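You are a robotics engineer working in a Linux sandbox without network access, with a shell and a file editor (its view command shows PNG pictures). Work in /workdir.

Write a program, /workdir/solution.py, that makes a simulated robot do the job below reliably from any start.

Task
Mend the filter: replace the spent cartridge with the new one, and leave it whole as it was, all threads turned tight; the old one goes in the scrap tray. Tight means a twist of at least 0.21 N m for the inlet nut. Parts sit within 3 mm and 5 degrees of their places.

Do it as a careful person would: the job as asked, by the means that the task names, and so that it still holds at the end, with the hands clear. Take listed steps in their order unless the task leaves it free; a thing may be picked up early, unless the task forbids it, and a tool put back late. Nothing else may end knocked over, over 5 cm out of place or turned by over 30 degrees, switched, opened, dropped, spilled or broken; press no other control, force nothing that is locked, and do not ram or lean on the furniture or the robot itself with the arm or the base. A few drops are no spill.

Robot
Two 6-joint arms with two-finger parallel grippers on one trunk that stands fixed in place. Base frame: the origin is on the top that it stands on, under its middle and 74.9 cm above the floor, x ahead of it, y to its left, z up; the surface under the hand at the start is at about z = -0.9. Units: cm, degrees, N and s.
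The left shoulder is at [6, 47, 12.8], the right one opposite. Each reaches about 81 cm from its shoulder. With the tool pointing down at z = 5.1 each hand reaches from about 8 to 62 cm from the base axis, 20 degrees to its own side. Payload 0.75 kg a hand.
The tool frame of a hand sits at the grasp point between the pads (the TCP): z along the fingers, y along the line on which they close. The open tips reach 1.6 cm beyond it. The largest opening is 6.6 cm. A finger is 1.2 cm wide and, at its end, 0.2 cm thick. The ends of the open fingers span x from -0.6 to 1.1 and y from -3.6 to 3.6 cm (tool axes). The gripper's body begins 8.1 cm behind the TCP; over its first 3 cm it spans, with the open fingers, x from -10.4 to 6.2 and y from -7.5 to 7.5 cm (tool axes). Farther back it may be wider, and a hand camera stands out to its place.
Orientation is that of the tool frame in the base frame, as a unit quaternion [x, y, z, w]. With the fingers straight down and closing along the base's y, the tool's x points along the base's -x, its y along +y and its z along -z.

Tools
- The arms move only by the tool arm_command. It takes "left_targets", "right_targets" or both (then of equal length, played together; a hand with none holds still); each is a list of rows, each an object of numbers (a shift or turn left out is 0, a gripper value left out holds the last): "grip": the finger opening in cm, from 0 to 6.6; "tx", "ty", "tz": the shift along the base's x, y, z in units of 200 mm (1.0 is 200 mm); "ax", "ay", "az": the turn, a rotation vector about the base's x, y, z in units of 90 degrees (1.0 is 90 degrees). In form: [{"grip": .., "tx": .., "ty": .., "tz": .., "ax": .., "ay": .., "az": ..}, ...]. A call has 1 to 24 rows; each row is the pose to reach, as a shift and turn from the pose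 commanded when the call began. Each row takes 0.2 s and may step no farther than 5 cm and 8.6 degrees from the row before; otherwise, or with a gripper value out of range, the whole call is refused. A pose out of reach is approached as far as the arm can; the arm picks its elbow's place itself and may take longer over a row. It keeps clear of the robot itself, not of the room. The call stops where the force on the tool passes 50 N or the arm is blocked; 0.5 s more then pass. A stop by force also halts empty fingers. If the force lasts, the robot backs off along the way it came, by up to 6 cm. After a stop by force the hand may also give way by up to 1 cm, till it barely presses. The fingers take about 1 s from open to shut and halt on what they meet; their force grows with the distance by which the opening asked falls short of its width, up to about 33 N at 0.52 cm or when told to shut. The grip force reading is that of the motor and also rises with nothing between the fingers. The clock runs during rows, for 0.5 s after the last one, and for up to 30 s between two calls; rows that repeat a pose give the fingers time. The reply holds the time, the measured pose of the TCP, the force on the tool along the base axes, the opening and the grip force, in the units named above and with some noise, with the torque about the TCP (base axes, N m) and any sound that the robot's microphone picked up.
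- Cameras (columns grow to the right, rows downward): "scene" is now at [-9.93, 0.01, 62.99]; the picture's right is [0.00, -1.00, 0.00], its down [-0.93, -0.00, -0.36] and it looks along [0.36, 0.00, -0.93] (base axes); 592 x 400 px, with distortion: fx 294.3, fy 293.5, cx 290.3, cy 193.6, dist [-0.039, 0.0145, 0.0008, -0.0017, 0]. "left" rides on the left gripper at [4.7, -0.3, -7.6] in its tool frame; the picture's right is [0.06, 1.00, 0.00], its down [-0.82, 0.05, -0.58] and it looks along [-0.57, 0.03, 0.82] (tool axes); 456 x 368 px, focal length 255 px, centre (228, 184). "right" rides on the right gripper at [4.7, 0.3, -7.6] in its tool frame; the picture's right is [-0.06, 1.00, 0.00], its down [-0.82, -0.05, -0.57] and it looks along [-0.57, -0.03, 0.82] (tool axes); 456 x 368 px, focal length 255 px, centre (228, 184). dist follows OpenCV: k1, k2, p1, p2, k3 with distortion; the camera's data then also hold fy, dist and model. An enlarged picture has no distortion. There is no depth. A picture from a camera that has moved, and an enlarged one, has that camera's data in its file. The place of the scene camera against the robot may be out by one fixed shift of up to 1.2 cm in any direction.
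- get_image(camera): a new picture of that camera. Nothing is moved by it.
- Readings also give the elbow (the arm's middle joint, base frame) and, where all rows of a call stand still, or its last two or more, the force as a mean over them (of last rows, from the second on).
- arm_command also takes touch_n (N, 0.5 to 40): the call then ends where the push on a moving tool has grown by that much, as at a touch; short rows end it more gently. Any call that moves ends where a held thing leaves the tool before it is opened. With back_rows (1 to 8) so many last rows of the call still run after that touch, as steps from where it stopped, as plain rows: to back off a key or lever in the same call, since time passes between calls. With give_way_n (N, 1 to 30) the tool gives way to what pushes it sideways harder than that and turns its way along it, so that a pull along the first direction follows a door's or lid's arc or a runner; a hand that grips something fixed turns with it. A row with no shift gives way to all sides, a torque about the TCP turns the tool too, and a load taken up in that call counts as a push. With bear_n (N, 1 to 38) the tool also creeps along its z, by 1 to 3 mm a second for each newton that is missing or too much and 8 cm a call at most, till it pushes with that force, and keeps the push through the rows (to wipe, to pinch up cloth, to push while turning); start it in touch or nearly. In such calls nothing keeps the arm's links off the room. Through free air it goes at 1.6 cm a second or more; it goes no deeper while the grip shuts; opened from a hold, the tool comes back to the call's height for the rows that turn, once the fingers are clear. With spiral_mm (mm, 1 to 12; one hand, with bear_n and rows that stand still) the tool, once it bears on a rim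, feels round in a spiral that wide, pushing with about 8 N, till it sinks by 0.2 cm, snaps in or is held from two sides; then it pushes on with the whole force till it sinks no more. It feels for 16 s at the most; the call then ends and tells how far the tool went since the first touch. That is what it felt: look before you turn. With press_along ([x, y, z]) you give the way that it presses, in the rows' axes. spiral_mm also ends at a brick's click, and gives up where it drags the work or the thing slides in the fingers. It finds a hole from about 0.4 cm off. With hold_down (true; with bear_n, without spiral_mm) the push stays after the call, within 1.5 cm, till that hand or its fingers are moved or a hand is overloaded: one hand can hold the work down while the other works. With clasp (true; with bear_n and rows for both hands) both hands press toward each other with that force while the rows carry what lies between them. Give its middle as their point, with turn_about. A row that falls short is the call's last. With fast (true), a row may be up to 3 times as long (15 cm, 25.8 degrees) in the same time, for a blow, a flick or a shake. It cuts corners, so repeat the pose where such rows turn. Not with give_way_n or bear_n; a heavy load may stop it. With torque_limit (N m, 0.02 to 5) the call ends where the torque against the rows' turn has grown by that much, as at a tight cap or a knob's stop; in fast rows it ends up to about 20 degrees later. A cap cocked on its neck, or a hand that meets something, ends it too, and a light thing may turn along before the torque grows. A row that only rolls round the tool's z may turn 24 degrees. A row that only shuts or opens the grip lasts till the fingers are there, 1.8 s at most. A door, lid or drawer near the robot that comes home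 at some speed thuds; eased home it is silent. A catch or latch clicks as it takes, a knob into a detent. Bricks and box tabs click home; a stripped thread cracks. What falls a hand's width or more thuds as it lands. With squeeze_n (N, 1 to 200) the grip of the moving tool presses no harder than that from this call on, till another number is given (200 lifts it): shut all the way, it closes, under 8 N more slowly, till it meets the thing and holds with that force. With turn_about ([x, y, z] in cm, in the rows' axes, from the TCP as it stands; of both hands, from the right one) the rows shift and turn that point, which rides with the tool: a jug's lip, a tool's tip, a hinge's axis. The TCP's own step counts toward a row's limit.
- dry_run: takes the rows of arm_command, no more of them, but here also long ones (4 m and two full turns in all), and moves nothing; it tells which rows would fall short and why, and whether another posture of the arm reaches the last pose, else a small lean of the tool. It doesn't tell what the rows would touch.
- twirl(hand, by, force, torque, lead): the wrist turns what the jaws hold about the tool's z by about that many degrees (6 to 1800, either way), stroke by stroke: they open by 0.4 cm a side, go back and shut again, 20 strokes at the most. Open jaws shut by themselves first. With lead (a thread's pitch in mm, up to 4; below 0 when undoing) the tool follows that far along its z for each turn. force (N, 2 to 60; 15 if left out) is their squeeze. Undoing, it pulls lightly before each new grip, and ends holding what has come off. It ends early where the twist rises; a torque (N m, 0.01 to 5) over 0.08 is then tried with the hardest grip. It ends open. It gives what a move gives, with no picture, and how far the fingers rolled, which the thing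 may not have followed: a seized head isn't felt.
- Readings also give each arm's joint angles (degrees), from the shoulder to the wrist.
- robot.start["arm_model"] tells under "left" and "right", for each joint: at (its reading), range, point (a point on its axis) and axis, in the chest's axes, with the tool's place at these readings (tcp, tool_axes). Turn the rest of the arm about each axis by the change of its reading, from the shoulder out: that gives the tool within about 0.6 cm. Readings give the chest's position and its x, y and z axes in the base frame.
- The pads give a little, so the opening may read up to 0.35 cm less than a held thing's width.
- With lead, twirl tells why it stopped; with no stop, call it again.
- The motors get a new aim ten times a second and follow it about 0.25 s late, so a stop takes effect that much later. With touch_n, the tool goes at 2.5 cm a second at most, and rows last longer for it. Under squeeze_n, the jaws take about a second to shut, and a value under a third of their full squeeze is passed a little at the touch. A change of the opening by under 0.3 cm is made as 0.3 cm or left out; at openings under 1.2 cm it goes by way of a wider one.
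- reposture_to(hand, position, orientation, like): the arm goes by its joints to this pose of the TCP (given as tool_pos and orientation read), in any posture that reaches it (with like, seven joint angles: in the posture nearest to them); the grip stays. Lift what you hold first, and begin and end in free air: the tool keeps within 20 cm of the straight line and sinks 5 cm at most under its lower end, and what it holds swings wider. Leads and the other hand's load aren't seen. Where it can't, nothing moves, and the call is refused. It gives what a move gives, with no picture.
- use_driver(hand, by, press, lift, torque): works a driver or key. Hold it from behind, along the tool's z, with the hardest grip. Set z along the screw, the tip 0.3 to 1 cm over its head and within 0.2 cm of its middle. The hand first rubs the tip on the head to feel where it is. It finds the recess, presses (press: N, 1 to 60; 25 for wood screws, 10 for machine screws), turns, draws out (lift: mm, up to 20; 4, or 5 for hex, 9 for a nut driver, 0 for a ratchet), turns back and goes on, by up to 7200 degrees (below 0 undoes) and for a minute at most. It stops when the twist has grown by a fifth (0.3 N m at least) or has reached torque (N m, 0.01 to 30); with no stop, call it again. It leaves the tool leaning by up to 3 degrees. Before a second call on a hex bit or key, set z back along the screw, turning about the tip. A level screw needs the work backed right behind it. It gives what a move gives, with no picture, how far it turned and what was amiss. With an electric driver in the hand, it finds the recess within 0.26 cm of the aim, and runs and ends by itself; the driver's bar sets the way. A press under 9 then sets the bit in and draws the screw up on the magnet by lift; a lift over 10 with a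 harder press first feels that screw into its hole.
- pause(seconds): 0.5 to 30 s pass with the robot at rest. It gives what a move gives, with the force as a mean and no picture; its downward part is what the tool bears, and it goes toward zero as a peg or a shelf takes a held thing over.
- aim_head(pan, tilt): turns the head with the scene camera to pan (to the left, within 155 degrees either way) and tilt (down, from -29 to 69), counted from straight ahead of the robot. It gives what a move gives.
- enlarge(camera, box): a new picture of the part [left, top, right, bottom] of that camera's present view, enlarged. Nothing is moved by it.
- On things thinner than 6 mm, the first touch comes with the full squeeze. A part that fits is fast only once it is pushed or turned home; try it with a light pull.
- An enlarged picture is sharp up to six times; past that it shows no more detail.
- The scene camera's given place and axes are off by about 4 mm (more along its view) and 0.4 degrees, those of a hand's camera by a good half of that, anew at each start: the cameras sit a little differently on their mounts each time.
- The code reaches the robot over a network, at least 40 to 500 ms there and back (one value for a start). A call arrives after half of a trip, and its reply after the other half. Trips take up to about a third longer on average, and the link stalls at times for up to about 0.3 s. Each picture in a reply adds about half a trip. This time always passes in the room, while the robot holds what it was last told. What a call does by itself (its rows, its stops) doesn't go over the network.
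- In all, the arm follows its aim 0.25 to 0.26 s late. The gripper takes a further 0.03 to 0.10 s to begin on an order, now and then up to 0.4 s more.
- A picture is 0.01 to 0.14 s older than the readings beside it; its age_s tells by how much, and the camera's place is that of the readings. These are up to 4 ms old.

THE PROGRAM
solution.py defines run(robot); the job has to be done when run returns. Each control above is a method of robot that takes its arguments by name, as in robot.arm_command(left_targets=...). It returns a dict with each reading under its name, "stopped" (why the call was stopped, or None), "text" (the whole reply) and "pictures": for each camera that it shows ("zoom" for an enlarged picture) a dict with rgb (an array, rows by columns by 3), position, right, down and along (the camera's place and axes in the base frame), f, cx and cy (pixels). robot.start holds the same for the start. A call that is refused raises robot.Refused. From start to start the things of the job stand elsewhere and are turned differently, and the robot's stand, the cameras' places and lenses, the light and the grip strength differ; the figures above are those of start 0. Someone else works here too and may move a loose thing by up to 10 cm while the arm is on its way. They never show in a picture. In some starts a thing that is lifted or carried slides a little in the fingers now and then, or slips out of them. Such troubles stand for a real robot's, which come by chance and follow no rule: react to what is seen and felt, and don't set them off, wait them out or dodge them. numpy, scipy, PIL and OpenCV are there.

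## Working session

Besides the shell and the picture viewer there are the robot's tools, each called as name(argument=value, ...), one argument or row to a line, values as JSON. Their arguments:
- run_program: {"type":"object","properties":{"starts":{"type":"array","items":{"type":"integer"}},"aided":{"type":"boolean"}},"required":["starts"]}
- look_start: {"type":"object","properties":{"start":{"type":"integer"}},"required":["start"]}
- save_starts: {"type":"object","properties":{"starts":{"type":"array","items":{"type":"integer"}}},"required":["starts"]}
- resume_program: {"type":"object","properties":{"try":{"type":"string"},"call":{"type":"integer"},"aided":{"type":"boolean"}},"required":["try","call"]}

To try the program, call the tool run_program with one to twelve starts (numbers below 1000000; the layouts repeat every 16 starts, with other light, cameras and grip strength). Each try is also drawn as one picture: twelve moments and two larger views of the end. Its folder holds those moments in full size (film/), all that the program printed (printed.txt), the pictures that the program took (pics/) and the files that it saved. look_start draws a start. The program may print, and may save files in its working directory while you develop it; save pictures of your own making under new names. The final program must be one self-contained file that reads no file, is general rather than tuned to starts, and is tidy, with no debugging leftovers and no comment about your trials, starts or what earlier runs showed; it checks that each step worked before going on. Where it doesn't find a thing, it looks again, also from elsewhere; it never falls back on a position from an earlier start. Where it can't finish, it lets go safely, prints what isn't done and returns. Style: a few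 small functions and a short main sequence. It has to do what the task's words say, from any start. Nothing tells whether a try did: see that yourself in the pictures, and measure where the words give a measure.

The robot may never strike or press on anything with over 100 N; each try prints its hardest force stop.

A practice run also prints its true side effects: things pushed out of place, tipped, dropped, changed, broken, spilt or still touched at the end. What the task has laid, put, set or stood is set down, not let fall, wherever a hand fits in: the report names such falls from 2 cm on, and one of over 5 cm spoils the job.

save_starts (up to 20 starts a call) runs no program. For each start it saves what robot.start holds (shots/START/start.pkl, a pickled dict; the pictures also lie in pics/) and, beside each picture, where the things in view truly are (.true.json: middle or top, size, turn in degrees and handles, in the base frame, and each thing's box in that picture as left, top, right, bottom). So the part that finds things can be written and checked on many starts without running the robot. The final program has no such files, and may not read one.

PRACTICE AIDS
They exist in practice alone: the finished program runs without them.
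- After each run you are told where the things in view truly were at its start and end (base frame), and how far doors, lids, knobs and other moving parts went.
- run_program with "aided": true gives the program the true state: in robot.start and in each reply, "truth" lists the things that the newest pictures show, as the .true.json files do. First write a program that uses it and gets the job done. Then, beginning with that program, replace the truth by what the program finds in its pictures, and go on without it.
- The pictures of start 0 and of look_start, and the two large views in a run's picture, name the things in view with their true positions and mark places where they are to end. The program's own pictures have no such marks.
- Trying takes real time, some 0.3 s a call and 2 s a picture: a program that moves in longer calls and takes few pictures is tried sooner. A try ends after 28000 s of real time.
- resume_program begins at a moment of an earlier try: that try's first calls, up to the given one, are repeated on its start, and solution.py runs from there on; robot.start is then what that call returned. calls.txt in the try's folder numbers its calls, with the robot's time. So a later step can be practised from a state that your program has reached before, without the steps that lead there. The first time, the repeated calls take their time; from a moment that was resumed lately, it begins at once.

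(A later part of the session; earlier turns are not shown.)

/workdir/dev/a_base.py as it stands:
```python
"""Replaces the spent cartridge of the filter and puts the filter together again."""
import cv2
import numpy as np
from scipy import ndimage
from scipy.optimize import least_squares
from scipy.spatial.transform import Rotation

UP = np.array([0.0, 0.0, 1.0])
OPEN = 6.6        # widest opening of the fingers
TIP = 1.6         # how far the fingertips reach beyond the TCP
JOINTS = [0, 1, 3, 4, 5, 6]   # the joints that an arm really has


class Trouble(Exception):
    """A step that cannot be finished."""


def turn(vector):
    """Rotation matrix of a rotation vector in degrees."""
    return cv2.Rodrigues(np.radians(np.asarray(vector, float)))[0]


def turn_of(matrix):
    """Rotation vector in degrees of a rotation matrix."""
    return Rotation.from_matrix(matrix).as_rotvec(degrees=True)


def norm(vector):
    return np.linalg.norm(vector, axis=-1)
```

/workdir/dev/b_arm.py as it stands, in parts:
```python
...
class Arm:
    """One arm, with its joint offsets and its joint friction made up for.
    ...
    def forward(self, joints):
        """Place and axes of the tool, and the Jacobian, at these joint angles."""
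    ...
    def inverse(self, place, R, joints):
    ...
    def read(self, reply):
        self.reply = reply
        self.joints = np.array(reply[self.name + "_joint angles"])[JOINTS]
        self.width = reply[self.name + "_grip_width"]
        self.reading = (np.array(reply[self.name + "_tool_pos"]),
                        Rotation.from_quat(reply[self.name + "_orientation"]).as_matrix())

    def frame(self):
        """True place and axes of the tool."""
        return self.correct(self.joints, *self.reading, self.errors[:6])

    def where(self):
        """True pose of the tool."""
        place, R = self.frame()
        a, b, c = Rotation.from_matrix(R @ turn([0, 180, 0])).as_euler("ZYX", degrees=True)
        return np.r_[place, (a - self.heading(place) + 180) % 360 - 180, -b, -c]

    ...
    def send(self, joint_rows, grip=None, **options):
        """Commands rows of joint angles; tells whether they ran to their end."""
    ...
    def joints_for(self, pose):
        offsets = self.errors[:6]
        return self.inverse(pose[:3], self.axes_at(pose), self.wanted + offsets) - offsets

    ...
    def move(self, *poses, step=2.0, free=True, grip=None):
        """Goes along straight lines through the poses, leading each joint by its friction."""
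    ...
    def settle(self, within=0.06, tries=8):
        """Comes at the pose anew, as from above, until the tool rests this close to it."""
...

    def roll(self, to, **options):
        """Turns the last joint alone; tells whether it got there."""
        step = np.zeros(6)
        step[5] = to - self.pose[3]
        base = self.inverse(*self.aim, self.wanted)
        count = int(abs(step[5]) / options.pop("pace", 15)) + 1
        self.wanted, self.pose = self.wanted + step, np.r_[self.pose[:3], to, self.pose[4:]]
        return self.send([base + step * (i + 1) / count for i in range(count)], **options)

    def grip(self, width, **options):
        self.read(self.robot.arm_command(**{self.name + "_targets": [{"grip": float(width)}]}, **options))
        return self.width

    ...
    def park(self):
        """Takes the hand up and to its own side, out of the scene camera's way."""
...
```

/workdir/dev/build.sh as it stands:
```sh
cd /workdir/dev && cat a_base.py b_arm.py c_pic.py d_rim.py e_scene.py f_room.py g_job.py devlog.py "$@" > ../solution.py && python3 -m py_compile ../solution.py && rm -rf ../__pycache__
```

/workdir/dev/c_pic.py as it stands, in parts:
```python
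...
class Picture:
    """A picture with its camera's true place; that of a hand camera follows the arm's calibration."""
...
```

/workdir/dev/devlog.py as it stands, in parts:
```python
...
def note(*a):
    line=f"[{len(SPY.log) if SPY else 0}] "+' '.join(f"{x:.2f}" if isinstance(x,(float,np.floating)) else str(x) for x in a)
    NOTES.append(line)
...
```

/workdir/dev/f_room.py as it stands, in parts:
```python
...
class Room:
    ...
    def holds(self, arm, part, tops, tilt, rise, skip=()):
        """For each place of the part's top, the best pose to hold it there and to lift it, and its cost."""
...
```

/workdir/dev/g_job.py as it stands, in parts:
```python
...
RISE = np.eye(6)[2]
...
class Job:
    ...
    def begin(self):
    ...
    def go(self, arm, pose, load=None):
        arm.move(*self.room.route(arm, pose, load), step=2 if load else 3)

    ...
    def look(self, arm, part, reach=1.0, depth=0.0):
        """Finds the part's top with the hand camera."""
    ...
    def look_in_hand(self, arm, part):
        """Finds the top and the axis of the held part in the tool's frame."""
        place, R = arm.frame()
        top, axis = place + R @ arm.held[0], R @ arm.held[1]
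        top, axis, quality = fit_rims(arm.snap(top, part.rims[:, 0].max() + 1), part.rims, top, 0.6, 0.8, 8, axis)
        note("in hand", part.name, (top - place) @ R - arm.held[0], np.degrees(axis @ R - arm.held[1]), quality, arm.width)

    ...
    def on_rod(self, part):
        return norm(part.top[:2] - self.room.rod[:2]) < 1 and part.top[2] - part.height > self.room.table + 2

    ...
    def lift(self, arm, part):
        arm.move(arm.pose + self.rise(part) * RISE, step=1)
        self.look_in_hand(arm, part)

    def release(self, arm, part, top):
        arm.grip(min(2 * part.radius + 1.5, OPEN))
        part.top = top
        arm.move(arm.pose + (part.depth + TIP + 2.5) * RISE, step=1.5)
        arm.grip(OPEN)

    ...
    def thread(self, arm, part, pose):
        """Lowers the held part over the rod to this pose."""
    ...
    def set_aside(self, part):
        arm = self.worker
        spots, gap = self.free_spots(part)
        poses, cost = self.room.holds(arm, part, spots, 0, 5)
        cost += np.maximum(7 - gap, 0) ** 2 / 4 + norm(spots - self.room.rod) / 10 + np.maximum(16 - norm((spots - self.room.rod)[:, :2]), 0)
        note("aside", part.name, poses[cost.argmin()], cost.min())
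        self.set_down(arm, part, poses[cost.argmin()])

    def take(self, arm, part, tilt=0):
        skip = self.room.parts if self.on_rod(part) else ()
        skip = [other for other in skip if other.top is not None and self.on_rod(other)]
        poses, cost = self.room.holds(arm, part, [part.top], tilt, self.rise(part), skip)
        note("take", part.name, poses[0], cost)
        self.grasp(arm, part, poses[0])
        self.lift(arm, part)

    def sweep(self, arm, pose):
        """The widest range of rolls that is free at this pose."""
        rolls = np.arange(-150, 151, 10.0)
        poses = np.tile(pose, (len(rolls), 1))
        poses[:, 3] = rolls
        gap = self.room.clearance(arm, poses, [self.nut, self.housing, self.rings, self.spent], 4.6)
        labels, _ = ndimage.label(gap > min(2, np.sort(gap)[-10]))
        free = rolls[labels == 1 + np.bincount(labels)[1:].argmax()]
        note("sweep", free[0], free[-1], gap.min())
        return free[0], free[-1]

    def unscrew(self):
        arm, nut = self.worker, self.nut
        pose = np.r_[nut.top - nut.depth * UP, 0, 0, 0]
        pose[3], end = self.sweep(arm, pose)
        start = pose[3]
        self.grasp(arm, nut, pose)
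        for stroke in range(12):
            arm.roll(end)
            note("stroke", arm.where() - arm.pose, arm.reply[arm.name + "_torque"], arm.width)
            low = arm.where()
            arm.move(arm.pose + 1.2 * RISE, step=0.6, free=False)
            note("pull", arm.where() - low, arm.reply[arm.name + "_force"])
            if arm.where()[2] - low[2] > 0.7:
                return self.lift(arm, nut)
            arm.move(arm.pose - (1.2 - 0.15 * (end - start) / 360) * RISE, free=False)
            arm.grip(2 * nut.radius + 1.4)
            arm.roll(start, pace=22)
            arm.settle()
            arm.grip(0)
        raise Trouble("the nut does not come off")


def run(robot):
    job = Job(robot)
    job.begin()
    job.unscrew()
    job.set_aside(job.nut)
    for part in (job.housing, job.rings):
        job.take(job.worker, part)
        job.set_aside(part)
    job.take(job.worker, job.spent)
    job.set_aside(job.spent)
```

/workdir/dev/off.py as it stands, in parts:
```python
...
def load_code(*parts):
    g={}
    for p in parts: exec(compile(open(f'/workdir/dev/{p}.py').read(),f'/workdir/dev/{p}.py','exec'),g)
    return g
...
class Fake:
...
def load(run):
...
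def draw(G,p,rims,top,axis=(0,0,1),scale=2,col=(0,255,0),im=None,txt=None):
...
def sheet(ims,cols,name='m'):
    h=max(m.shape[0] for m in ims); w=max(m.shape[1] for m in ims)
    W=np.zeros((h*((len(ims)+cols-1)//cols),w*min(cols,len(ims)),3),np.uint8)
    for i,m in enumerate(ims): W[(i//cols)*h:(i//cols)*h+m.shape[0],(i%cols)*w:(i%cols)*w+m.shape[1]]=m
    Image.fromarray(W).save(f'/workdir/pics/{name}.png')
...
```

```bash
cd /workdir/runs/015_start0 && python3 - <<'E'
import pickle, numpy as np
np.set_printoptions(precision=2,suppress=True,linewidth=200)
st,log=pickle.load(open('log.pkl','rb'))
aim=None
for i,(n,kw,r) in enumerate(log[:50]):
    if n=='reposture_to' and kw['hand']=='left': aim=np.array(kw['position'])
    if n=='arm_command' and 'left_targets' in kw and aim is not None:
        row=kw['left_targets'][-1]; aim=aim+20*np.array([row.get(k,0) for k in('tx','ty','tz')])
        print(i+1,len(kw['left_targets']),np.array(r['left_tool_pos']),'aim-read',aim-r['left_tool_pos'],'F',r['left_force'],r['left_torque'])
E
```

```text
9 15 [10.05 11.21 24.93] aim-read [-0.15 -0.33  0.52] F [-1.7, 7.9, -3.8] [0.23, 0.0, 0.02]
11 3 [10.7  10.1  24.29] aim-read [ 0.11 -0.32  0.52] F [-1.2, 8.4, -3.7] [0.24, 0.01, -0.03]
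13 21 [14.06  9.39 18.35] aim-read [-0.13 -0.15  0.5 ] F [-4.7, 9.5, -3.0] [-0.23, -0.04, 0.13]
15 12 [12.08 10.71 18.51] aim-read [-0.08  0.16  1.29] F [0.7, -9.8, 1.5] [0.19, 0.07, -0.01]
17 8 [12.68 12.5  19.04] aim-read [-0.06  0.13  1.04] F [2.0, -8.4, 2.4] [0.27, 0.05, -0.06]
19 11 [13.02 17.15 20.88] aim-read [0.01 0.03 0.68] F [2.9, -6.1, 2.4] [0.25, 0.08, -0.16]
21 13 [11.4  16.39 19.15] aim-read [-0.14  0.02  0.79] F [2.9, -6.5, 2.7] [0.24, 0.05, -0.1]
23 14 [11.93 12.53 19.63] aim-read [ 0.13 -0.26  0.44] F [-3.7, 7.1, -2.9] [-0.2, -0.16, 0.08]
25 13 [ 6.37 11.44 16.97] aim-read [-0.05 -0.03  0.19] F [1.3, 2.9, 0.4] [-0.14, 0.17, -0.18]
27 11 [ 8.08  6.44 22.5 ] aim-read [ 0.09 -0.1   0.44] F [-0.2, 11.5, -4.6] [-0.26, -0.05, -0.05]
29 8 [10.17  9.88 19.13] aim-read [-0.04  0.22  1.39] F [1.8, -10.2, 2.6] [0.24, 0.02, -0.02]
31 12 [ 4.44 11.48 19.28] aim-read [-0.03  0.12  1.06] F [-3.0, -7.8, 1.9] [0.19, -0.02, 0.08]
33 24 [ 7.72 11.88 19.99] aim-read [-0.11 -0.18  0.4 ] F [0.8, 7.4, -4.8] [-0.26, 0.01, 0.01]
34 11 [10.12 10.64 19.17] aim-read [ 0.08 -0.47  0.37] F [-1.3, 7.2, -1.5] [0.27, -0.02, 0.02]
36 6 [10.01 10.6  14.26] aim-read [-0.01 -0.12 -0.04] F [-0.2, -0.9, 4.3] [0.23, -0.02, 0.0]
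37 5 [ 9.75 10.44 14.25] aim-read [ 0.17 -0.03 -0.03] F [-0.1, -0.1, 3.8] [0.23, 0.03, 0.0]
38 5 [ 9.88 10.51 14.23] aim-read [ 0.13 -0.06  0.01] F [-0.1, -0.4, 3.2] [0.23, 0.05, 0.02]
39 1 [ 9.94 10.51 14.06] aim-read [ 0.07 -0.06  0.18] F [-0.2, -0.4, 2.5] [0.22, 0.07, 0.02]
40 1 [ 9.94 10.52 14.06] aim-read [ 0.07 -0.07  0.18] F [0.5, 0.0, 10.2] [0.08, 0.33, -0.05]
41 4 [ 9.98 10.51 14.08] aim-read [ 0.05 -0.19  2.9 ] F [-0.2, 1.0, -41.0] [-0.76, -0.07, -0.07]
42 3 [ 9.95 10.51 14.08] aim-read [ 0.06 -0.06  0.18] F [1.0, -5.4, 13.3] [0.76, 0.29, -0.05]
43 1 [ 9.98 10.48 13.93] aim-read [ 0.03 -0.03  0.33] F [0.2, -3.1, 2.7] [0.22, -0.04, -0.03]
44 1 [ 9.97 10.48 13.93] aim-read [ 0.04 -0.03  0.33] F [0.5, -2.7, 1.9] [0.15, -0.04, -0.02]
45 5 [ 9.77 10.49 14.25] aim-read [-0.08 -0.07  0.01] F [0.8, -0.7, 4.3] [0.27, 0.08, -0.04]
46 5 [ 9.85 10.51 14.36] aim-read [-0.09 -0.09 -0.08] F [-0.1, 0.2, 4.4] [0.31, 0.07, -0.02]
47 1 [ 9.86 10.49 14.22] aim-read [-0.1  -0.07  0.06] F [0.5, 0.6, 1.3] [0.15, 0.08, 0.02]
48 1 [ 9.86 10.49 14.22] aim-read [-0.1  -0.07  0.06] F [0.7, 0.9, 10.9] [0.43, 0.27, -0.06]
49 4 [ 9.88 10.47 14.25] aim-read [-0.08 -0.18  2.71] F [0.9, 0.4, -40.4] [-0.75, 0.01, 0.01]
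50 3 [ 9.86 10.48 14.24] aim-read [-0.08 -0.06 -0.02] F [-0.4, -5.4, 14.6] [0.77, 0.13, 0.08]
```

```bash
cd /workdir/dev && cat > t7.py <<'E'
from off import *
G=load_code('a_base','b_arm','c_pic'); globals().update(G)
st,log=pickle.load(open(f'/workdir/runs/{sys.argv[1]}/log.pkl','rb'))
st['pictures']=pickle.load(open('/workdir/shots/0/start.pkl','rb'))['pictures']
a=Arm(Fake(st),'left'); aim=None
for i,(n,kw,r) in enumerate(log[:int(sys.argv[3])]):
    if n=='reposture_to' and kw['hand']=='left': aim=np.array(kw['position']),Rotation.from_quat(kw['orientation']).as_matrix()
    if n=='arm_command' and 'left_targets' in kw and aim is not None:
        row=kw['left_targets'][-1]; aim=aim[0]+20*np.array([row.get(k,0) for k in('tx','ty','tz')]),turn([90*row.get(k,0) for k in('ax','ay','az')])@aim[1]
        a.read(r); q=a.inverse(*a.reading,a.joints); qa=a.inverse(*aim,q); J=a.forward(q)[2]
        tau=-(np.degrees(J[:3]).T@np.array(r['left_force'])/100+J[3:].T@np.array(r['left_torque']))
        if i>=int(sys.argv[2]): print(i+1,len(kw['left_targets']),'dq',qa-q,'tau',tau,r['left_force'])
E
python3 t7.py 015_start0 8 56
```

```text
9 15 dq [ 0.35 -0.01 -0.98 -0.11 -0.04 -0.03] tau [-0.27 -0.62 -2.79 -0.13 -1.83 -0.02] [-1.7, 7.9, -3.8]
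11 3 dq [-0.16 -0.1  -0.87  0.1  -0.24  0.16] tau [-0.08 -0.64 -2.89 -0.01 -1.93  0.03] [-1.2, 8.4, -3.7]
13 21 dq [ 0.27 -0.29 -0.7   0.08  0.29 -0.01] tau [-0.87 -0.31 -2.53  0.23 -1.38  0.02] [-4.7, 9.5, -3.0]
15 12 dq [ 0.37 -1.95 -0.02 -0.47 -0.02  0.49] tau [-0.35 -0.21  2.54  0.19  1.73  0.07] [0.7, -9.8, 1.5]
17 8 dq [-0.25 -1.84  0.24  0.56 -0.45 -0.17] tau [ 0.07  0.03  2.61 -0.21  1.48  0.01] [2.0, -8.4, 2.4]
19 11 dq [-0.06 -1.06 -0.09  0.17 -0.29  0.33] tau [ 0.28 -0.09  2.1  -0.24  1.05  0.05] [2.9, -6.1, 2.4]
21 13 dq [ 0.19 -1.25 -0.12  0.16 -0.17  0.18] tau [ 0.44  0.13  2.45 -0.09  1.22  0.04] [2.9, -6.5, 2.7]
23 14 dq [-0.24 -0.03 -0.74  0.36  0.11  0.14] tau [-0.77 -0.21 -2.46  0.17 -1.31  0.  ] [-3.7, 7.1, -2.9]
25 13 dq [ 0.32 -0.11 -0.04 -0.53  0.17  0.31] tau [ 0.29  0.45 -0.52 -0.07 -0.37  0.05] [1.3, 2.9, 0.4]
27 11 dq [-0.12  0.02 -0.93 -0.07  0.52  0.36] tau [ 0.11 -0.49 -2.86 -0.17 -1.78 -0.01] [-0.2, 11.5, -4.6]
29 8 dq [-0.13 -2.05 -0.11  0.21  0.09 -0.02] tau [ 0.22  0.07  2.67 -0.24  1.65 -0.04] [1.8, -10.2, 2.6]
31 12 dq [ 0.45 -1.82  0.27 -0.76 -0.36  0.49] tau [-0.86 -0.08  2.38  0.23  1.47  0.02] [-3.0, -7.8, 1.9]
33 24 dq [ 0.19 -0.17 -0.53  0.02  0.03 -0.42] tau [ 0.42 -0.9  -2.94  0.32 -1.27  0.  ] [0.8, 7.4, -4.8]
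34 11 dq [-0.04  0.12 -0.83 -0.05 -0.36  0.13] tau [-0.16 -0.35 -2.44 -0.11 -1.73 -0.01] [-1.3, 7.2, -1.5]
36 6 dq [-0.06  0.18 -0.15  0.16 -0.13  0.07] tau [-0.11  1.33  1.28  0.02 -0.03  0.01] [-0.2, -0.9, 4.3]
37 5 dq [-0.17  0.02  0.03 -0.17 -0.16  0.31] tau [-0.04  1.16  0.9  -0.01 -0.2   0.01] [-0.1, -0.1, 3.8]
38 5 dq [-0.1   0.06 -0.08 -0.17 -0.07  0.42] tau [-0.03  0.93  0.81 -0.04 -0.14 -0.01] [-0.1, -0.4, 3.2]
39 1 dq [-0.   -0.11 -0.2  -0.18  0.1   0.26] tau [-0.07  0.69  0.61 -0.08 -0.14 -0.01] [-0.2, -0.4, 2.5]
40 1 dq [ 0.02 -0.12 -0.2  -0.21  0.06  0.73] tau [ 0.13  3.63  2.87 -0.14 -0.07  0.05] [0.5, 0.0, 10.2]
41 4 dq [ 0.02 -3.24 -1.58 -0.12  1.15  0.13] tau [ -0.1  -14.27 -11.27  -0.28   0.64   0.04] [-0.2, 1.0, -41.0]
42 3 dq [-0.08 -0.58  0.38 -0.01 -0.77  0.12] tau [0.1  4.03 4.6  0.01 0.32 0.08] [1.0, -5.4, 13.3]
43 1 dq [ 0.01 -0.57  0.06 -0.08 -0.22  0.21] tau [-0.08  0.74  1.45  0.08  0.41  0.04] [0.2, -3.1, 2.7]
44 1 dq [-0.04 -0.61  0.11 -0.02 -0.3  -0.5 ] tau [0.06 0.52 1.18 0.13 0.4  0.03] [0.5, -2.7, 1.9]
45 5 dq [ 0.19 -0.02 -0.   -0.1  -0.19  0.18] tau [ 0.23  1.29  1.19  0.13 -0.11  0.05] [0.8, -0.7, 4.3]
46 5 dq [ 0.24  0.16 -0.03 -0.18 -0.15  0.26] tau [-0.05  1.3   0.91 -0.02 -0.34  0.03] [-0.1, 0.2, 4.4]
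47 1 dq [ 0.26 -0.02 -0.08 -0.19 -0.04  0.27] tau [ 0.23  0.33  0.07  0.04 -0.26 -0.02] [0.5, 0.6, 1.3]
48 1 dq [ 0.26  0.03 -0.14 -0.19  0.05  0.69] tau [ 0.23  3.56  2.5   0.01 -0.57  0.07] [0.7, 0.9, 10.9]
49 4 dq [ 0.18 -2.9  -1.65 -0.06  1.33  0.02] tau [  0.35 -14.09 -11.    -0.18   0.69  -0.04] [0.9, 0.4, -40.4]
50 3 dq [ 0.1  -0.28  0.38  0.04 -0.72  0.02] tau [-0.27  4.51  4.96 -0.13  0.31 -0.05] [-0.4, -5.4, 14.6]
51 1 dq [ 0.1  -0.28  0.38  0.04 -0.72  0.02] tau [-0.18 -0.21 -0.49 -0.05 -0.19 -0.  ] [-0.6, 1.1, -0.7]
52 1 dq [ 0.11 -0.29 -0.08 -0.01 -0.18 -0.63] tau [-0.05  0.73  1.04  0.01  0.05 -0.01] [0.0, -1.8, 2.9]
53 5 dq [ 0.33 -0.03  0.08 -0.24 -0.32  0.26] tau [ 0.14  1.08  1.   -0.03 -0.1  -0.04] [0.3, -0.6, 3.6]
54 1 dq [ 0.2   0.   -0.21  0.02  0.14  0.03] tau [ 0.29  0.89 -0.17  0.18 -0.4   0.04] [0.6, 3.2, 1.7]
55 1 dq [ 0.15 -0.04 -0.16  0.11  0.05  0.49] tau [ 0.35  3.58  2.21  0.05 -0.65  0.03] [0.8, 2.0, 10.5]
56 4 dq [ 0.26 -3.   -1.77  0.    1.48  0.47] tau [  0.62 -13.52 -10.44   0.08   0.62  -0.02] [1.7, 0.0, -38.4]
```

```bash
cd /workdir/dev && python3 - <<'E'
s=open('b_arm.py').read()
s=s.replace('''        self.width = reply[self.name + "_grip_width"]
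''','''        self.width = reply[self.name + "_grip_width"]
        self.push, self.twist = reply[self.name + "_force"][2], reply[self.name + "_torque"][2]
''')
s=s.replace('''    def roll(self, to,''','''    def bear(self, force, limit):
        """Shifts the aim up or down till the hand pushes down with this force or has gone this far; tells how far."""
        start = self.frame()[0][2]
        for _ in range(12):
            if abs(self.push - force) < 2.5 or abs(self.frame()[0][2] - start) > limit:
                break
            place = self.aim[0] + UP * np.clip((self.push - force) / STIFFNESS, -0.4, 0.7)
            self.send([self.inverse(place, self.aim[1], self.wanted)])
            note("bear", self.push, self.frame()[0][2] - start)
        self.pose[2] = self.frame()[0][2]
        self.wanted = self.joints_for(self.pose)
        self.way = np.clip((self.inverse(*self.aim, self.wanted) - self.wanted - self.bias) / self.play, -1, 1)
        return self.pose[2] - start

    def roll(self, to,''')
open('b_arm.py','w').write(s)
s=open('a_base.py').read()
s=s.replace('JOINTS =','STIFFNESS = 17    # N for each cm that the aim of a blocked hand is shifted\nJOINTS =')
open('a_base.py','w').write(s)
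s=open('g_job.py').read()
s=s.replace("[self.nut, self.housing, self.rings, self.spent], 4.6)",'[*self.room.parts[:4], "filter"], 4.6)')
s=s.replace('''        skip = self.room.parts if self.on_rod(part) else ()
        skip = [other for other in skip if other.top is not None and self.on_rod(other)]
''','''        skip = ["filter"] + [other for other in self.room.parts if self.on_rod(other)] if self.on_rod(part) else []
''')
s=s.replace("        return norm(part.top[:2] - self.room.rod[:2]) < 1 and","        return part.top is not None and norm(part.top[:2] - self.room.rod[:2]) < 1 and")
i=s.index("            low = arm.where()"); j=s.index("            arm.grip(2 * nut.radius + 1.4)")
s=s[:i]+'''            if arm.bear(-12, 0.4) > 0.4:
                nut.top = arm.frame()[0] + nut.depth * UP
                return self.lift(arm, nut)
            arm.bear(0, 0.4)
'''+s[j:]
s=s.replace('''            arm.roll(start, pace=22)
            arm.settle()
''','''            arm.roll(start, pace=22)
            arm.move(np.r_[self.room.rod[:2], pose[2] + 0.15 * (stroke + 1) * (end - start) / 360, start, 0, 0])
            arm.settle()
''')
i=s.index("def run(robot)")
s=s[:i].rstrip()+'''

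    def put_back(self, part):
        arm = self.worker
        skip = ["filter"] + [other for other in self.room.parts if self.on_rod(other)]
        seat = self.seat(part)
        poses, cost = self.room.holds(arm, part, [seat], 0, self.room.rod[2] - seat[2] + part.height + 1.5, skip)
        self.thread(arm, part, poses[0])
        self.release(arm, part, seat)
        self.look(arm, part, 0.5, 1.0)

    def screw(self):
        arm, nut = self.worker, self.nut
        pose = np.r_[self.room.rod + (nut.height - nut.depth) * UP, 0, 0, 0]
        end, pose[3] = self.sweep(arm, pose)
        start = pose[3]
        self.go(arm, pose + 2 * RISE, nut)
        self.look_in_hand(arm, nut)
        arm.move(pose + 0.4 * RISE, step=1)
        arm.settle()
        for stroke in range(10):
            arm.bear(9, 2)
            note("before", arm.where() - pose, arm.push, arm.twist)
            done = not arm.roll(end, pace=8, torque_limit=0.3)
            note("stroke", arm.where() - pose, arm.push, arm.twist, arm.reply["text"][-100:] if done else "")
            arm.bear(0, 0.3)
            height = arm.pose[2]
            arm.grip(2 * nut.radius + 1.4)
            if done:
                break
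            arm.roll(start, pace=22)
            arm.move(np.r_[self.room.rod[:2], height, start, 0, 0])
            arm.settle()
            arm.grip(0)
        arm.move(arm.pose + 4 * RISE)
        nut.top = self.seat(nut)
        self.look(arm, nut, 0.5, 1)


def run(robot):
    job = Job(robot)
    job.begin()
    job.unscrew()
    job.set_aside(job.nut)
    for part in (job.housing, job.rings, job.spent):
        job.take(job.worker, part)
        job.set_aside(part)
    for part in (job.new, job.rings, job.housing):
        job.take(job.worker, part)
        job.put_back(part)
    job.take(job.worker, job.nut)
    job.screw()
    job.worker.park()
'''
open('g_job.py','w').write(s)
E
sh build.sh
```

```text
(no output)
```

run_program(
  starts=[0],
  aided=true,
)

```text
start 0: the program ran to its end; ended at 543 s after 303 calls; force stops 0; side effects: none; picture: runs/016_start0/film.png
truly, at the start (base frame, cm): new cartridge middle [9.6, -3.0, 0.9], turned 155.0 degrees; filter housing middle [9.9, 11.0, 7.5], turned -100.0 degrees; inlet nut middle [9.9, 11.0, 13.3], turned -94.0 degrees; scrap top [1.1, -23.0, -0.5], turned -100.0 degrees
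truly, at the end (base frame, cm): filter housing middle [9.9, 11.0, 7.5], turned 80.0 degrees; inlet nut middle [9.9, 11.0, 13.3], turned 167.0 degrees; spent cartridge middle [20.5, 32.2, 0.9], turned -47.0 degrees; scrap top [1.1, -23.0, -0.5], turned -100.0 degrees
```

```bash
cd /workdir/runs/016_start0 && tail -n +7 notes.txt | cut -c1-200 | awk '/ bear /{printf "%s/%s ",$3,$4; next}{print}'
```

```text
[32] sweep -150.00 150.00 4.45
[35] look inlet nut [ 9.51 10.84 14.43] [ 0.  0. -0.] 1.12
[38] grasp inlet nut [-0.03  0.02 -0.18  0.57  0.13 -0.17] 2.82 3.01
[39] stroke [-0.    0.01 -0.1   0.04 -0.06 -0.26] [0.71, 0.5, -0.04] 2.79
-4.50/-0.00 -16.90/0.01 -11.60/0.01 -4.60/0.00 2.20/0.00 [52] stroke [-0.    0.02  0.   -0.69  0.01  0.05] [0.31, 0.44, -0.04] 2.79
-10.10/0.00 -1.30/0.00 [60] stroke [ 0.    0.03  0.   -0.4  -0.02 -0.11] [0.32, 0.31, -0.03] 2.79
-10.20/0.01 -2.20/0.00 [71] stroke [-0.01 -0.   -0.01 -0.23  0.04 -0.2 ] [0.62, 0.43, -0.01] 2.79
-6.70/0.00 -14.10/0.00 -8.70/-0.00 4.60/-0.00 0.70/-0.00 [86] stroke [-0.03  0.01  0.02 -0.36  0.09 -0.31] [0.54, 0.45, -0.09] 2.79
-8.50/0.01 -12.80/0.01 -6.20/0.00 7.80/0.00 1.20/0.00 [97] stroke [ 0.05  0.05  0.   -0.5   0.    0.05] [0.0, 0.21, -0.04] 2.79
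-4.50/0.13 -3.70/0.37 -4.90/0.71 [102] in hand inlet nut [ 0.06 -0.01 -0.02] [-0.35  0.19  0.  ] 1.15 2.79
[102] aside inlet nut [-2.   22.    0.96  0.    0.    0.  ] 2.05
[105] in hand inlet nut [ 0.09 -0.01 -0.04] [-0.5   0.24  0.  ] 1.20 2.79
[107] down [-0.11  0.01  0.11  0.23  0.16  0.2 ]
[111] look inlet nut [-2.07 22.02  1.58] [-0.07  0.02  0.12] 1.29
[111] take filter housing [ 9.5  10.84 10.27  0.    0.    0.  ] [0.]
[113] look filter housing [ 9.44 11.01 11.97] [-0.07  0.17 -0.  ] 0.69
[117] grasp filter housing [-0.05  0.02 -0.14  0.02 -0.16  0.06] 4.99 5.07
[119] in hand filter housing [-0.09  0.01 -0.12] [2.74 3.26 0.16] 0.97 4.99
[119] aside filter housing [ 8.   28.    6.26  0.    0.    0.  ] 1.79
[121] in hand filter housing [-0.12  0.07 -0.11] [0.97 1.27 0.02] 0.99 4.99
[123] down [-0.    0.06 -0.04 -0.08 -0.16  0.05]
[127] look filter housing [ 8.07 27.83  7.68] [ 0.07 -0.17 -0.28] 1.17
[127] take top rings [ 9.5  10.84  9.52  0.    0.    0.  ] [0.]
[129] look top rings [ 9.46 10.84 11.37] [-0.04 -0.   -0.  ] 0.88
[133] grasp top rings [ 0.01 -0.02  0.01 -0.3  -0.16  0.04] 3.97 4.21
[135] in hand top rings [ 0.    0.01 -0.02] [0.58 0.35 0.01] 1.44 3.97
[135] aside top rings [-8.  12.   1.1  0.   0.   0. ] 2.06
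[137] in hand top rings [-0.05  0.04  0.05] [0.18 0.75 0.  ] 1.58 3.97
[139] down [-0.1  -0.01  0.23  0.17  0.05  0.04]
[143] look top rings [-8.07 11.97  3.01] [-0.07 -0.03  0.06] 1.77
[143] take spent cartridge [ 9.5  10.84  6.46  0.    0.    0.  ] [0.]
[145] look spent cartridge [ 9.45 10.94  7.46] [-0.05  0.1  -0.  ] 0.71
[147] grasp spent cartridge [-0.03 -0.05 -0.1   0.2  -0.09  0.02] 3.94 4.21
[149] in hand spent cartridge [-0.05 -0.05 -0.  ] [1.19 0.28 0.02] 1.75 3.94
[149] aside spent cartridge [20.  32.   1.6 15.   0.   0. ] 2.63
[151] in hand spent cartridge [-0.06 -0.04  0.04] [1.13 0.46 0.02] 1.72 3.94
[153] down [ 0.01  0.04 -0.1  -0.25 -0.2  -0.01]
[157] look spent cartridge [20.02 32.04  2.5 ] [ 0.02  0.04 -0.1 ] 1.57
[157] take new cartridge [   9.19   -3.03    1.6  -150.      0.      0.  ] [inf]
[160] look new cartridge [ 9.1  -3.22  2.6 ] [-0.1  -0.19  0.01] 1.54
[164] grasp new cartridge [ 0.07  0.07 -0.23  0.1   0.38  0.17] 4.06 4.21
[166] in hand new cartridge [-0.08 -0.05 -0.02] [ 1.59 -0.67  0.02] 1.40 4.06
[169] in hand new cartridge [-0.04 -0.04 -0.03] [ 1.35 -0.28  0.01] 1.71 4.06
[172] entry [-0.08  0.01 -0.01 -0.12  0.01 -0.01]
[173] seat [-0.06  0.04 -0.17 -0.15  0.16 -0.06]
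[177] look new cartridge [ 9.47 10.8   7.37] [-0.03 -0.04 -0.09] 1.08
[177] take top rings [-8.07 11.97  1.16  0.    0.    0.  ] [0.03]
[179] look top rings [-8.05 11.97  3.01] [ 0.02 -0.01  0.  ] 1.76
[184] grasp top rings [-0.05  0.05 -0.02 -0.22  0.09  0.19] 3.97 4.21
[186] in hand top rings [-0.03  0.03 -0.1 ] [0.51 0.61 0.  ] 1.56 3.97
[188] in hand top rings [-0.05  0.06 -0.04] [0.77 0.48 0.01] 1.44 3.97
[192] entry [-0.07  0.02 -0.02  0.06 -0.08 -0.11]
[193] seat [-0.11  0.   -0.16 -0.17 -0.   -0.13]
[197] look top rings [ 9.45 10.79 11.18] [-0.05 -0.06 -0.19] 1.24
[197] take filter housing [ 8.07 27.83  5.98  0.    0.    0.  ] [0.]
[199] look filter housing [ 8.06 27.81  7.68] [-0.01 -0.02 -0.  ] 1.12
[201] grasp filter housing [ 0.03 -0.02 -0.11  0.18  0.08 -0.05] 5.02 5.07
[203] in hand filter housing [ 0.12 -0.04 -0.38] [3.27 2.51 0.16] 0.98 5.02
[205] in hand filter housing [ 0.24 -0.07 -0.52] [-5.08 -0.68  0.22] 0.92 5.02
[213] entry [-0.09 -0.04 -0.01 -0.07  0.01 -0.11]
[214] seat [-0.1  -0.12 -0.2  -0.22 -0.08  0.14]
[218] look filter housing [ 9.5  10.84 11.57] [-0.01 -0.01 -0.4 ] 0.81
[218] take inlet nut [-2.07 22.02  1.08  0.    0.    0.  ] [0.02]
[220] look inlet nut [-2.11 22.01  1.58] [-0.04 -0.01 -0.  ] 1.27
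[228] grasp inlet nut [ 0.04  0.07 -0.1   0.2  -0.09  0.16] 2.79 3.01
[230] in hand inlet nut [-0.05  0.02 -0.11] [0.04 0.62 0.  ] 1.20 2.79
[230] sweep -150.00 150.00 4.69
[233] in hand inlet nut [-0.06  0.01 -0.05] [0.41 0.56 0.  ] 1.18 2.79
3.50/-0.29 3.50/-0.58 16.50/-0.68 4.10/-0.68 10.00/-0.68 [239] before [-0.03 -0.01 -0.42  0.21 -0.28 -0.13] 10.00 0.04
[241] stroke [   0.     -0.02   -0.54 -298.99    0.13   -0.42] 2.80 0.10 
0.80/-0.00 14.60/0.00 10.90/0.00 [250] before [-0.01  0.04 -0.63 -0.23  0.06  0.21] 10.90 0.00
[252] stroke [  -0.05    0.02   -0.72 -299.77    0.13   -0.18] 0.10 0.00 
13.80/-0.00 9.50/-0.00 [264] before [ 0.01  0.08 -0.9  -0.15  0.06  0.21] 9.50 0.05
[266] stroke [  -0.06    0.03   -1.   -299.75    0.24    0.03] 0.80 0.05 
[271] before [-0.03 -0.03 -1.1  -0.05 -0.13  0.1 ] 6.70 0.01
[273] stroke [   0.01   -0.03   -1.25 -299.82   -0.08   -0.32] -0.30 0.02 
7.60/0.00 [284] before [-0.    0.   -1.34 -0.09 -0.02 -0.09] 7.60 0.04
[286] stroke [  -0.      0.03   -1.45 -298.52   -0.02   -0.45] 10.10 0.37 
-6.30/0.00 1.50/0.00 [294] before [-0.08 -0.12 -1.42  0.07 -0.47 -0.23] 7.10 0.01
[295] STOPPED stopped in row 5 (left hand): the torque grew by the amount asked; the commanded pose is now the measured one
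[295] stroke [ -0.13  -0.07  -1.44 -34.57  -0.45  -0.07] 3.10 -0.33 n row 5 (left hand): the torque grew by the amount asked; the commanded pose is now the measured one
-3.80/-0.00 0.20/0.00 [300] look inlet nut [ 9.5  10.84 14.45] [0.   0.   0.02] 1.25
[303] cpu 14.14
```

View /workdir/runs/016_start0/film.png

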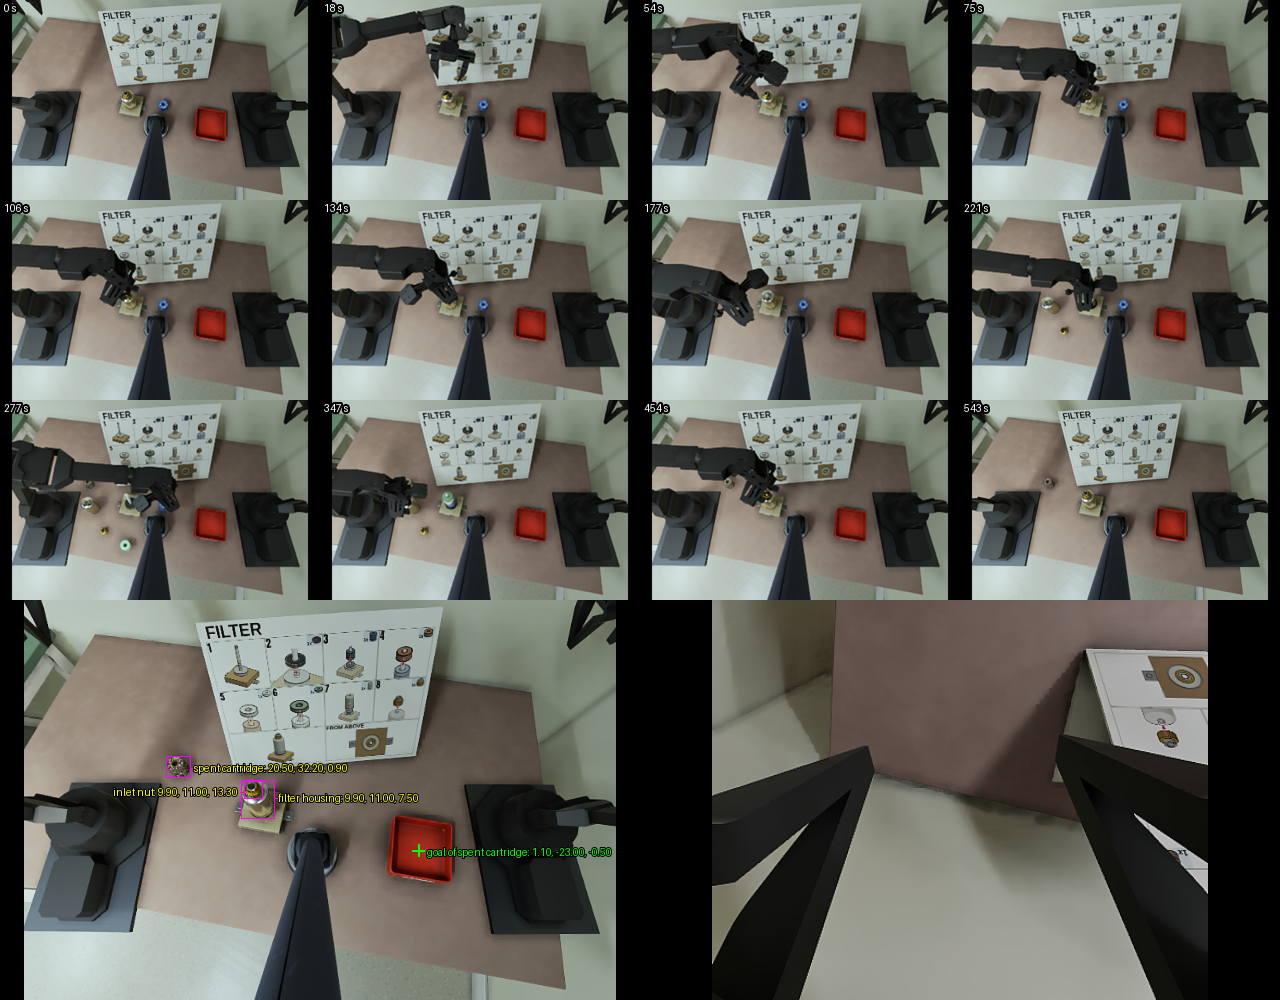

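```bash
cd /workdir/dev && cat > fits.py <<'E'
"""python3 fits.py RUN [calls...] : overlays of the rim fits"""
from off import *
G=load_code('a_base','b_arm','c_pic','d_rim'); globals().update(G)
def getpic(run,F):
    for x in sorted(glob.glob(f'/workdir/runs/{run}/pics/*_zoom.json')):
        j=json.load(open(x))
        if np.allclose(j['position'],F['given'],atol=.02) and abs(j['f']-F['f'])<.1 and abs(j['cx']-.5-F['c'][0])<.1 and abs(int(os.path.basename(x).split('_')[0])-F['call'])<6:
            j['rgb']=np.array(Image.open(x[:-5]+'.png').convert('RGB')); p=Picture(j); p.place,p.axes=F['place'],F['axes']; return p
def fits(run): return pickle.load(open(f'/workdir/runs/{run}/fits.pkl','rb'))
if __name__=='__main__':
    run=sys.argv[1]; calls=[int(a) for a in sys.argv[2:]]; ims=[]
    for F in fits(run):
        if calls and F['call'] not in calls: continue
        p=getpic(run,F)
        if p is None: print('no pic',F['call']); continue
        ims.append(draw(G,p,F['rims'],F['out'][0],F['out'][1],1,txt=f"{F['call']} {F['out'][2]:.2f}"))
    sheet(ims,4)
E
python3 fits.py 016_start0 7 8 102 111 113 119 121 127 129 135 143 145 149 157 160 169 177 197 205 218
```

```text
no pic 102
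no pic 111
no pic 113
no pic 119
no pic 121
no pic 127
no pic 129
no pic 135
no pic 143
no pic 145
no pic 149
no pic 157
no pic 160
no pic 169
no pic 177
no pic 197
no pic 205
no pic 218
```

View /workdir/pics/m.png

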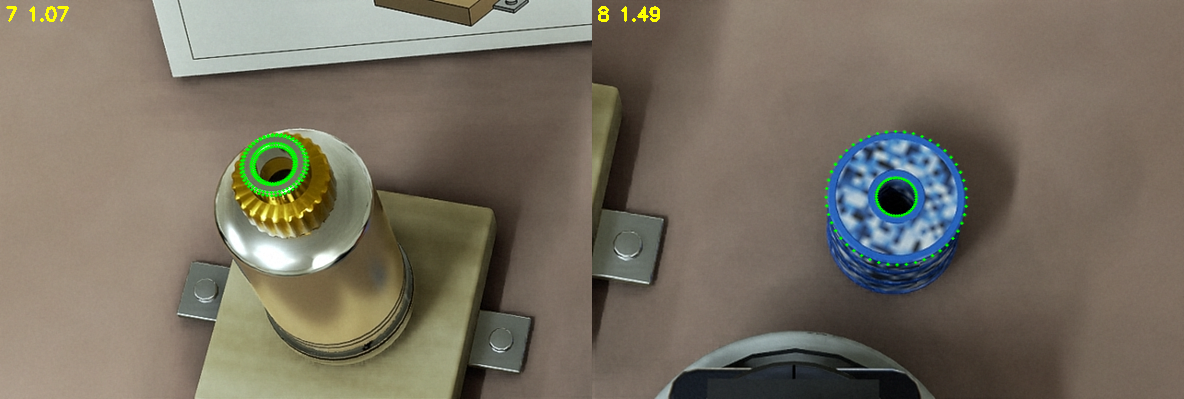

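```bash
cd /workdir/runs/016_start0 && ls pics/*.png | xargs -n1 basename | tr '\n' ' '; du -sh . ; df -h /workdir | tail -1; grep -n enlarge calls.txt | tr '\n' ' ' | cut -c1-600
```

```text
000_left.png 000_right.png 000_scene.png 007_scene.png 008_zoom.png 009_zoom.png 011_zoom.png 014_zoom.png 017_zoom.png 019_zoom.png 022_zoom.png 024_zoom.png 027_zoom.png 029_zoom.png 032_zoom.png 034_zoom.png 037_zoom.png 039_zoom.png 044_zoom.png 126_zoom.png 130_zoom.png 137_zoom.png 139_zoom.png 146_zoom.png 149_zoom.png 155_zoom.png 157_zoom.png 164_zoom.png 167_zoom.png 173_zoom.png 175_zoom.png 180_zoom.png 182_zoom.png 189_zoom.png 193_zoom.png 199_zoom.png 203_zoom.png 212_zoom.png 214_zoom.png 221_zoom.png 224_zoom.png 233_zoom.png 235_zoom.png 240_zoom.png 242_zoom.png 256_zoom.png 258_zoom.png 269_zoom.png 272_zoom.png 344_zoom.png 17M	.
/dev/vda        252G  1.8G   80G   3% /
7:7 7.1 s enlarge 8:8 7.6 s enlarge 10:10 11.5 s enlarge 12:12 13.1 s enlarge 14:14 18.2 s enlarge 16:16 21.4 s enlarge 18:18 23.8 s enlarge 20:20 26.7 s enlarge 22:22 30.1 s enlarge 24:24 33.7 s enlarge 26:26 37.1 s enlarge 28:28 40.1 s enlarge 30:30 42.4 s enlarge 32:32 45.6 s enlarge 35:35 59.8 s enlarge 102:102 170.8 s enlarge 105:105 180.9 s enlarge 111:111 189.1 s enlarge 113:113 192.6 s enlarge 119:119 202.9 s enlarge 121:121 208.3 s enlarge 127:127 216.1 s enlarge 129:129 218.5 s enlarge 135:135 228.4 s enlarge 137:137 233.6 s enlarge 143:143 241.5 s enlarge 145:145 245.3 s enlarge 149
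```

```bash
cd /workdir/dev && python3 - <<'E'
s=open('fits.py').read()
s=s.replace(" and abs(int(os.path.basename(x).split('_')[0])-F['call'])<6"," and abs(j['cy']-.5-F['c'][1])<.1 and np.allclose(j['position'],F['given'],atol=.006)")
open('fits.py','w').write(s)
E
python3 fits.py 016_start0 102 111 113 119 121 127 129 135 143 145 149 157 160 169 177 197 199 203 205 218
```

```text
(no output)
```

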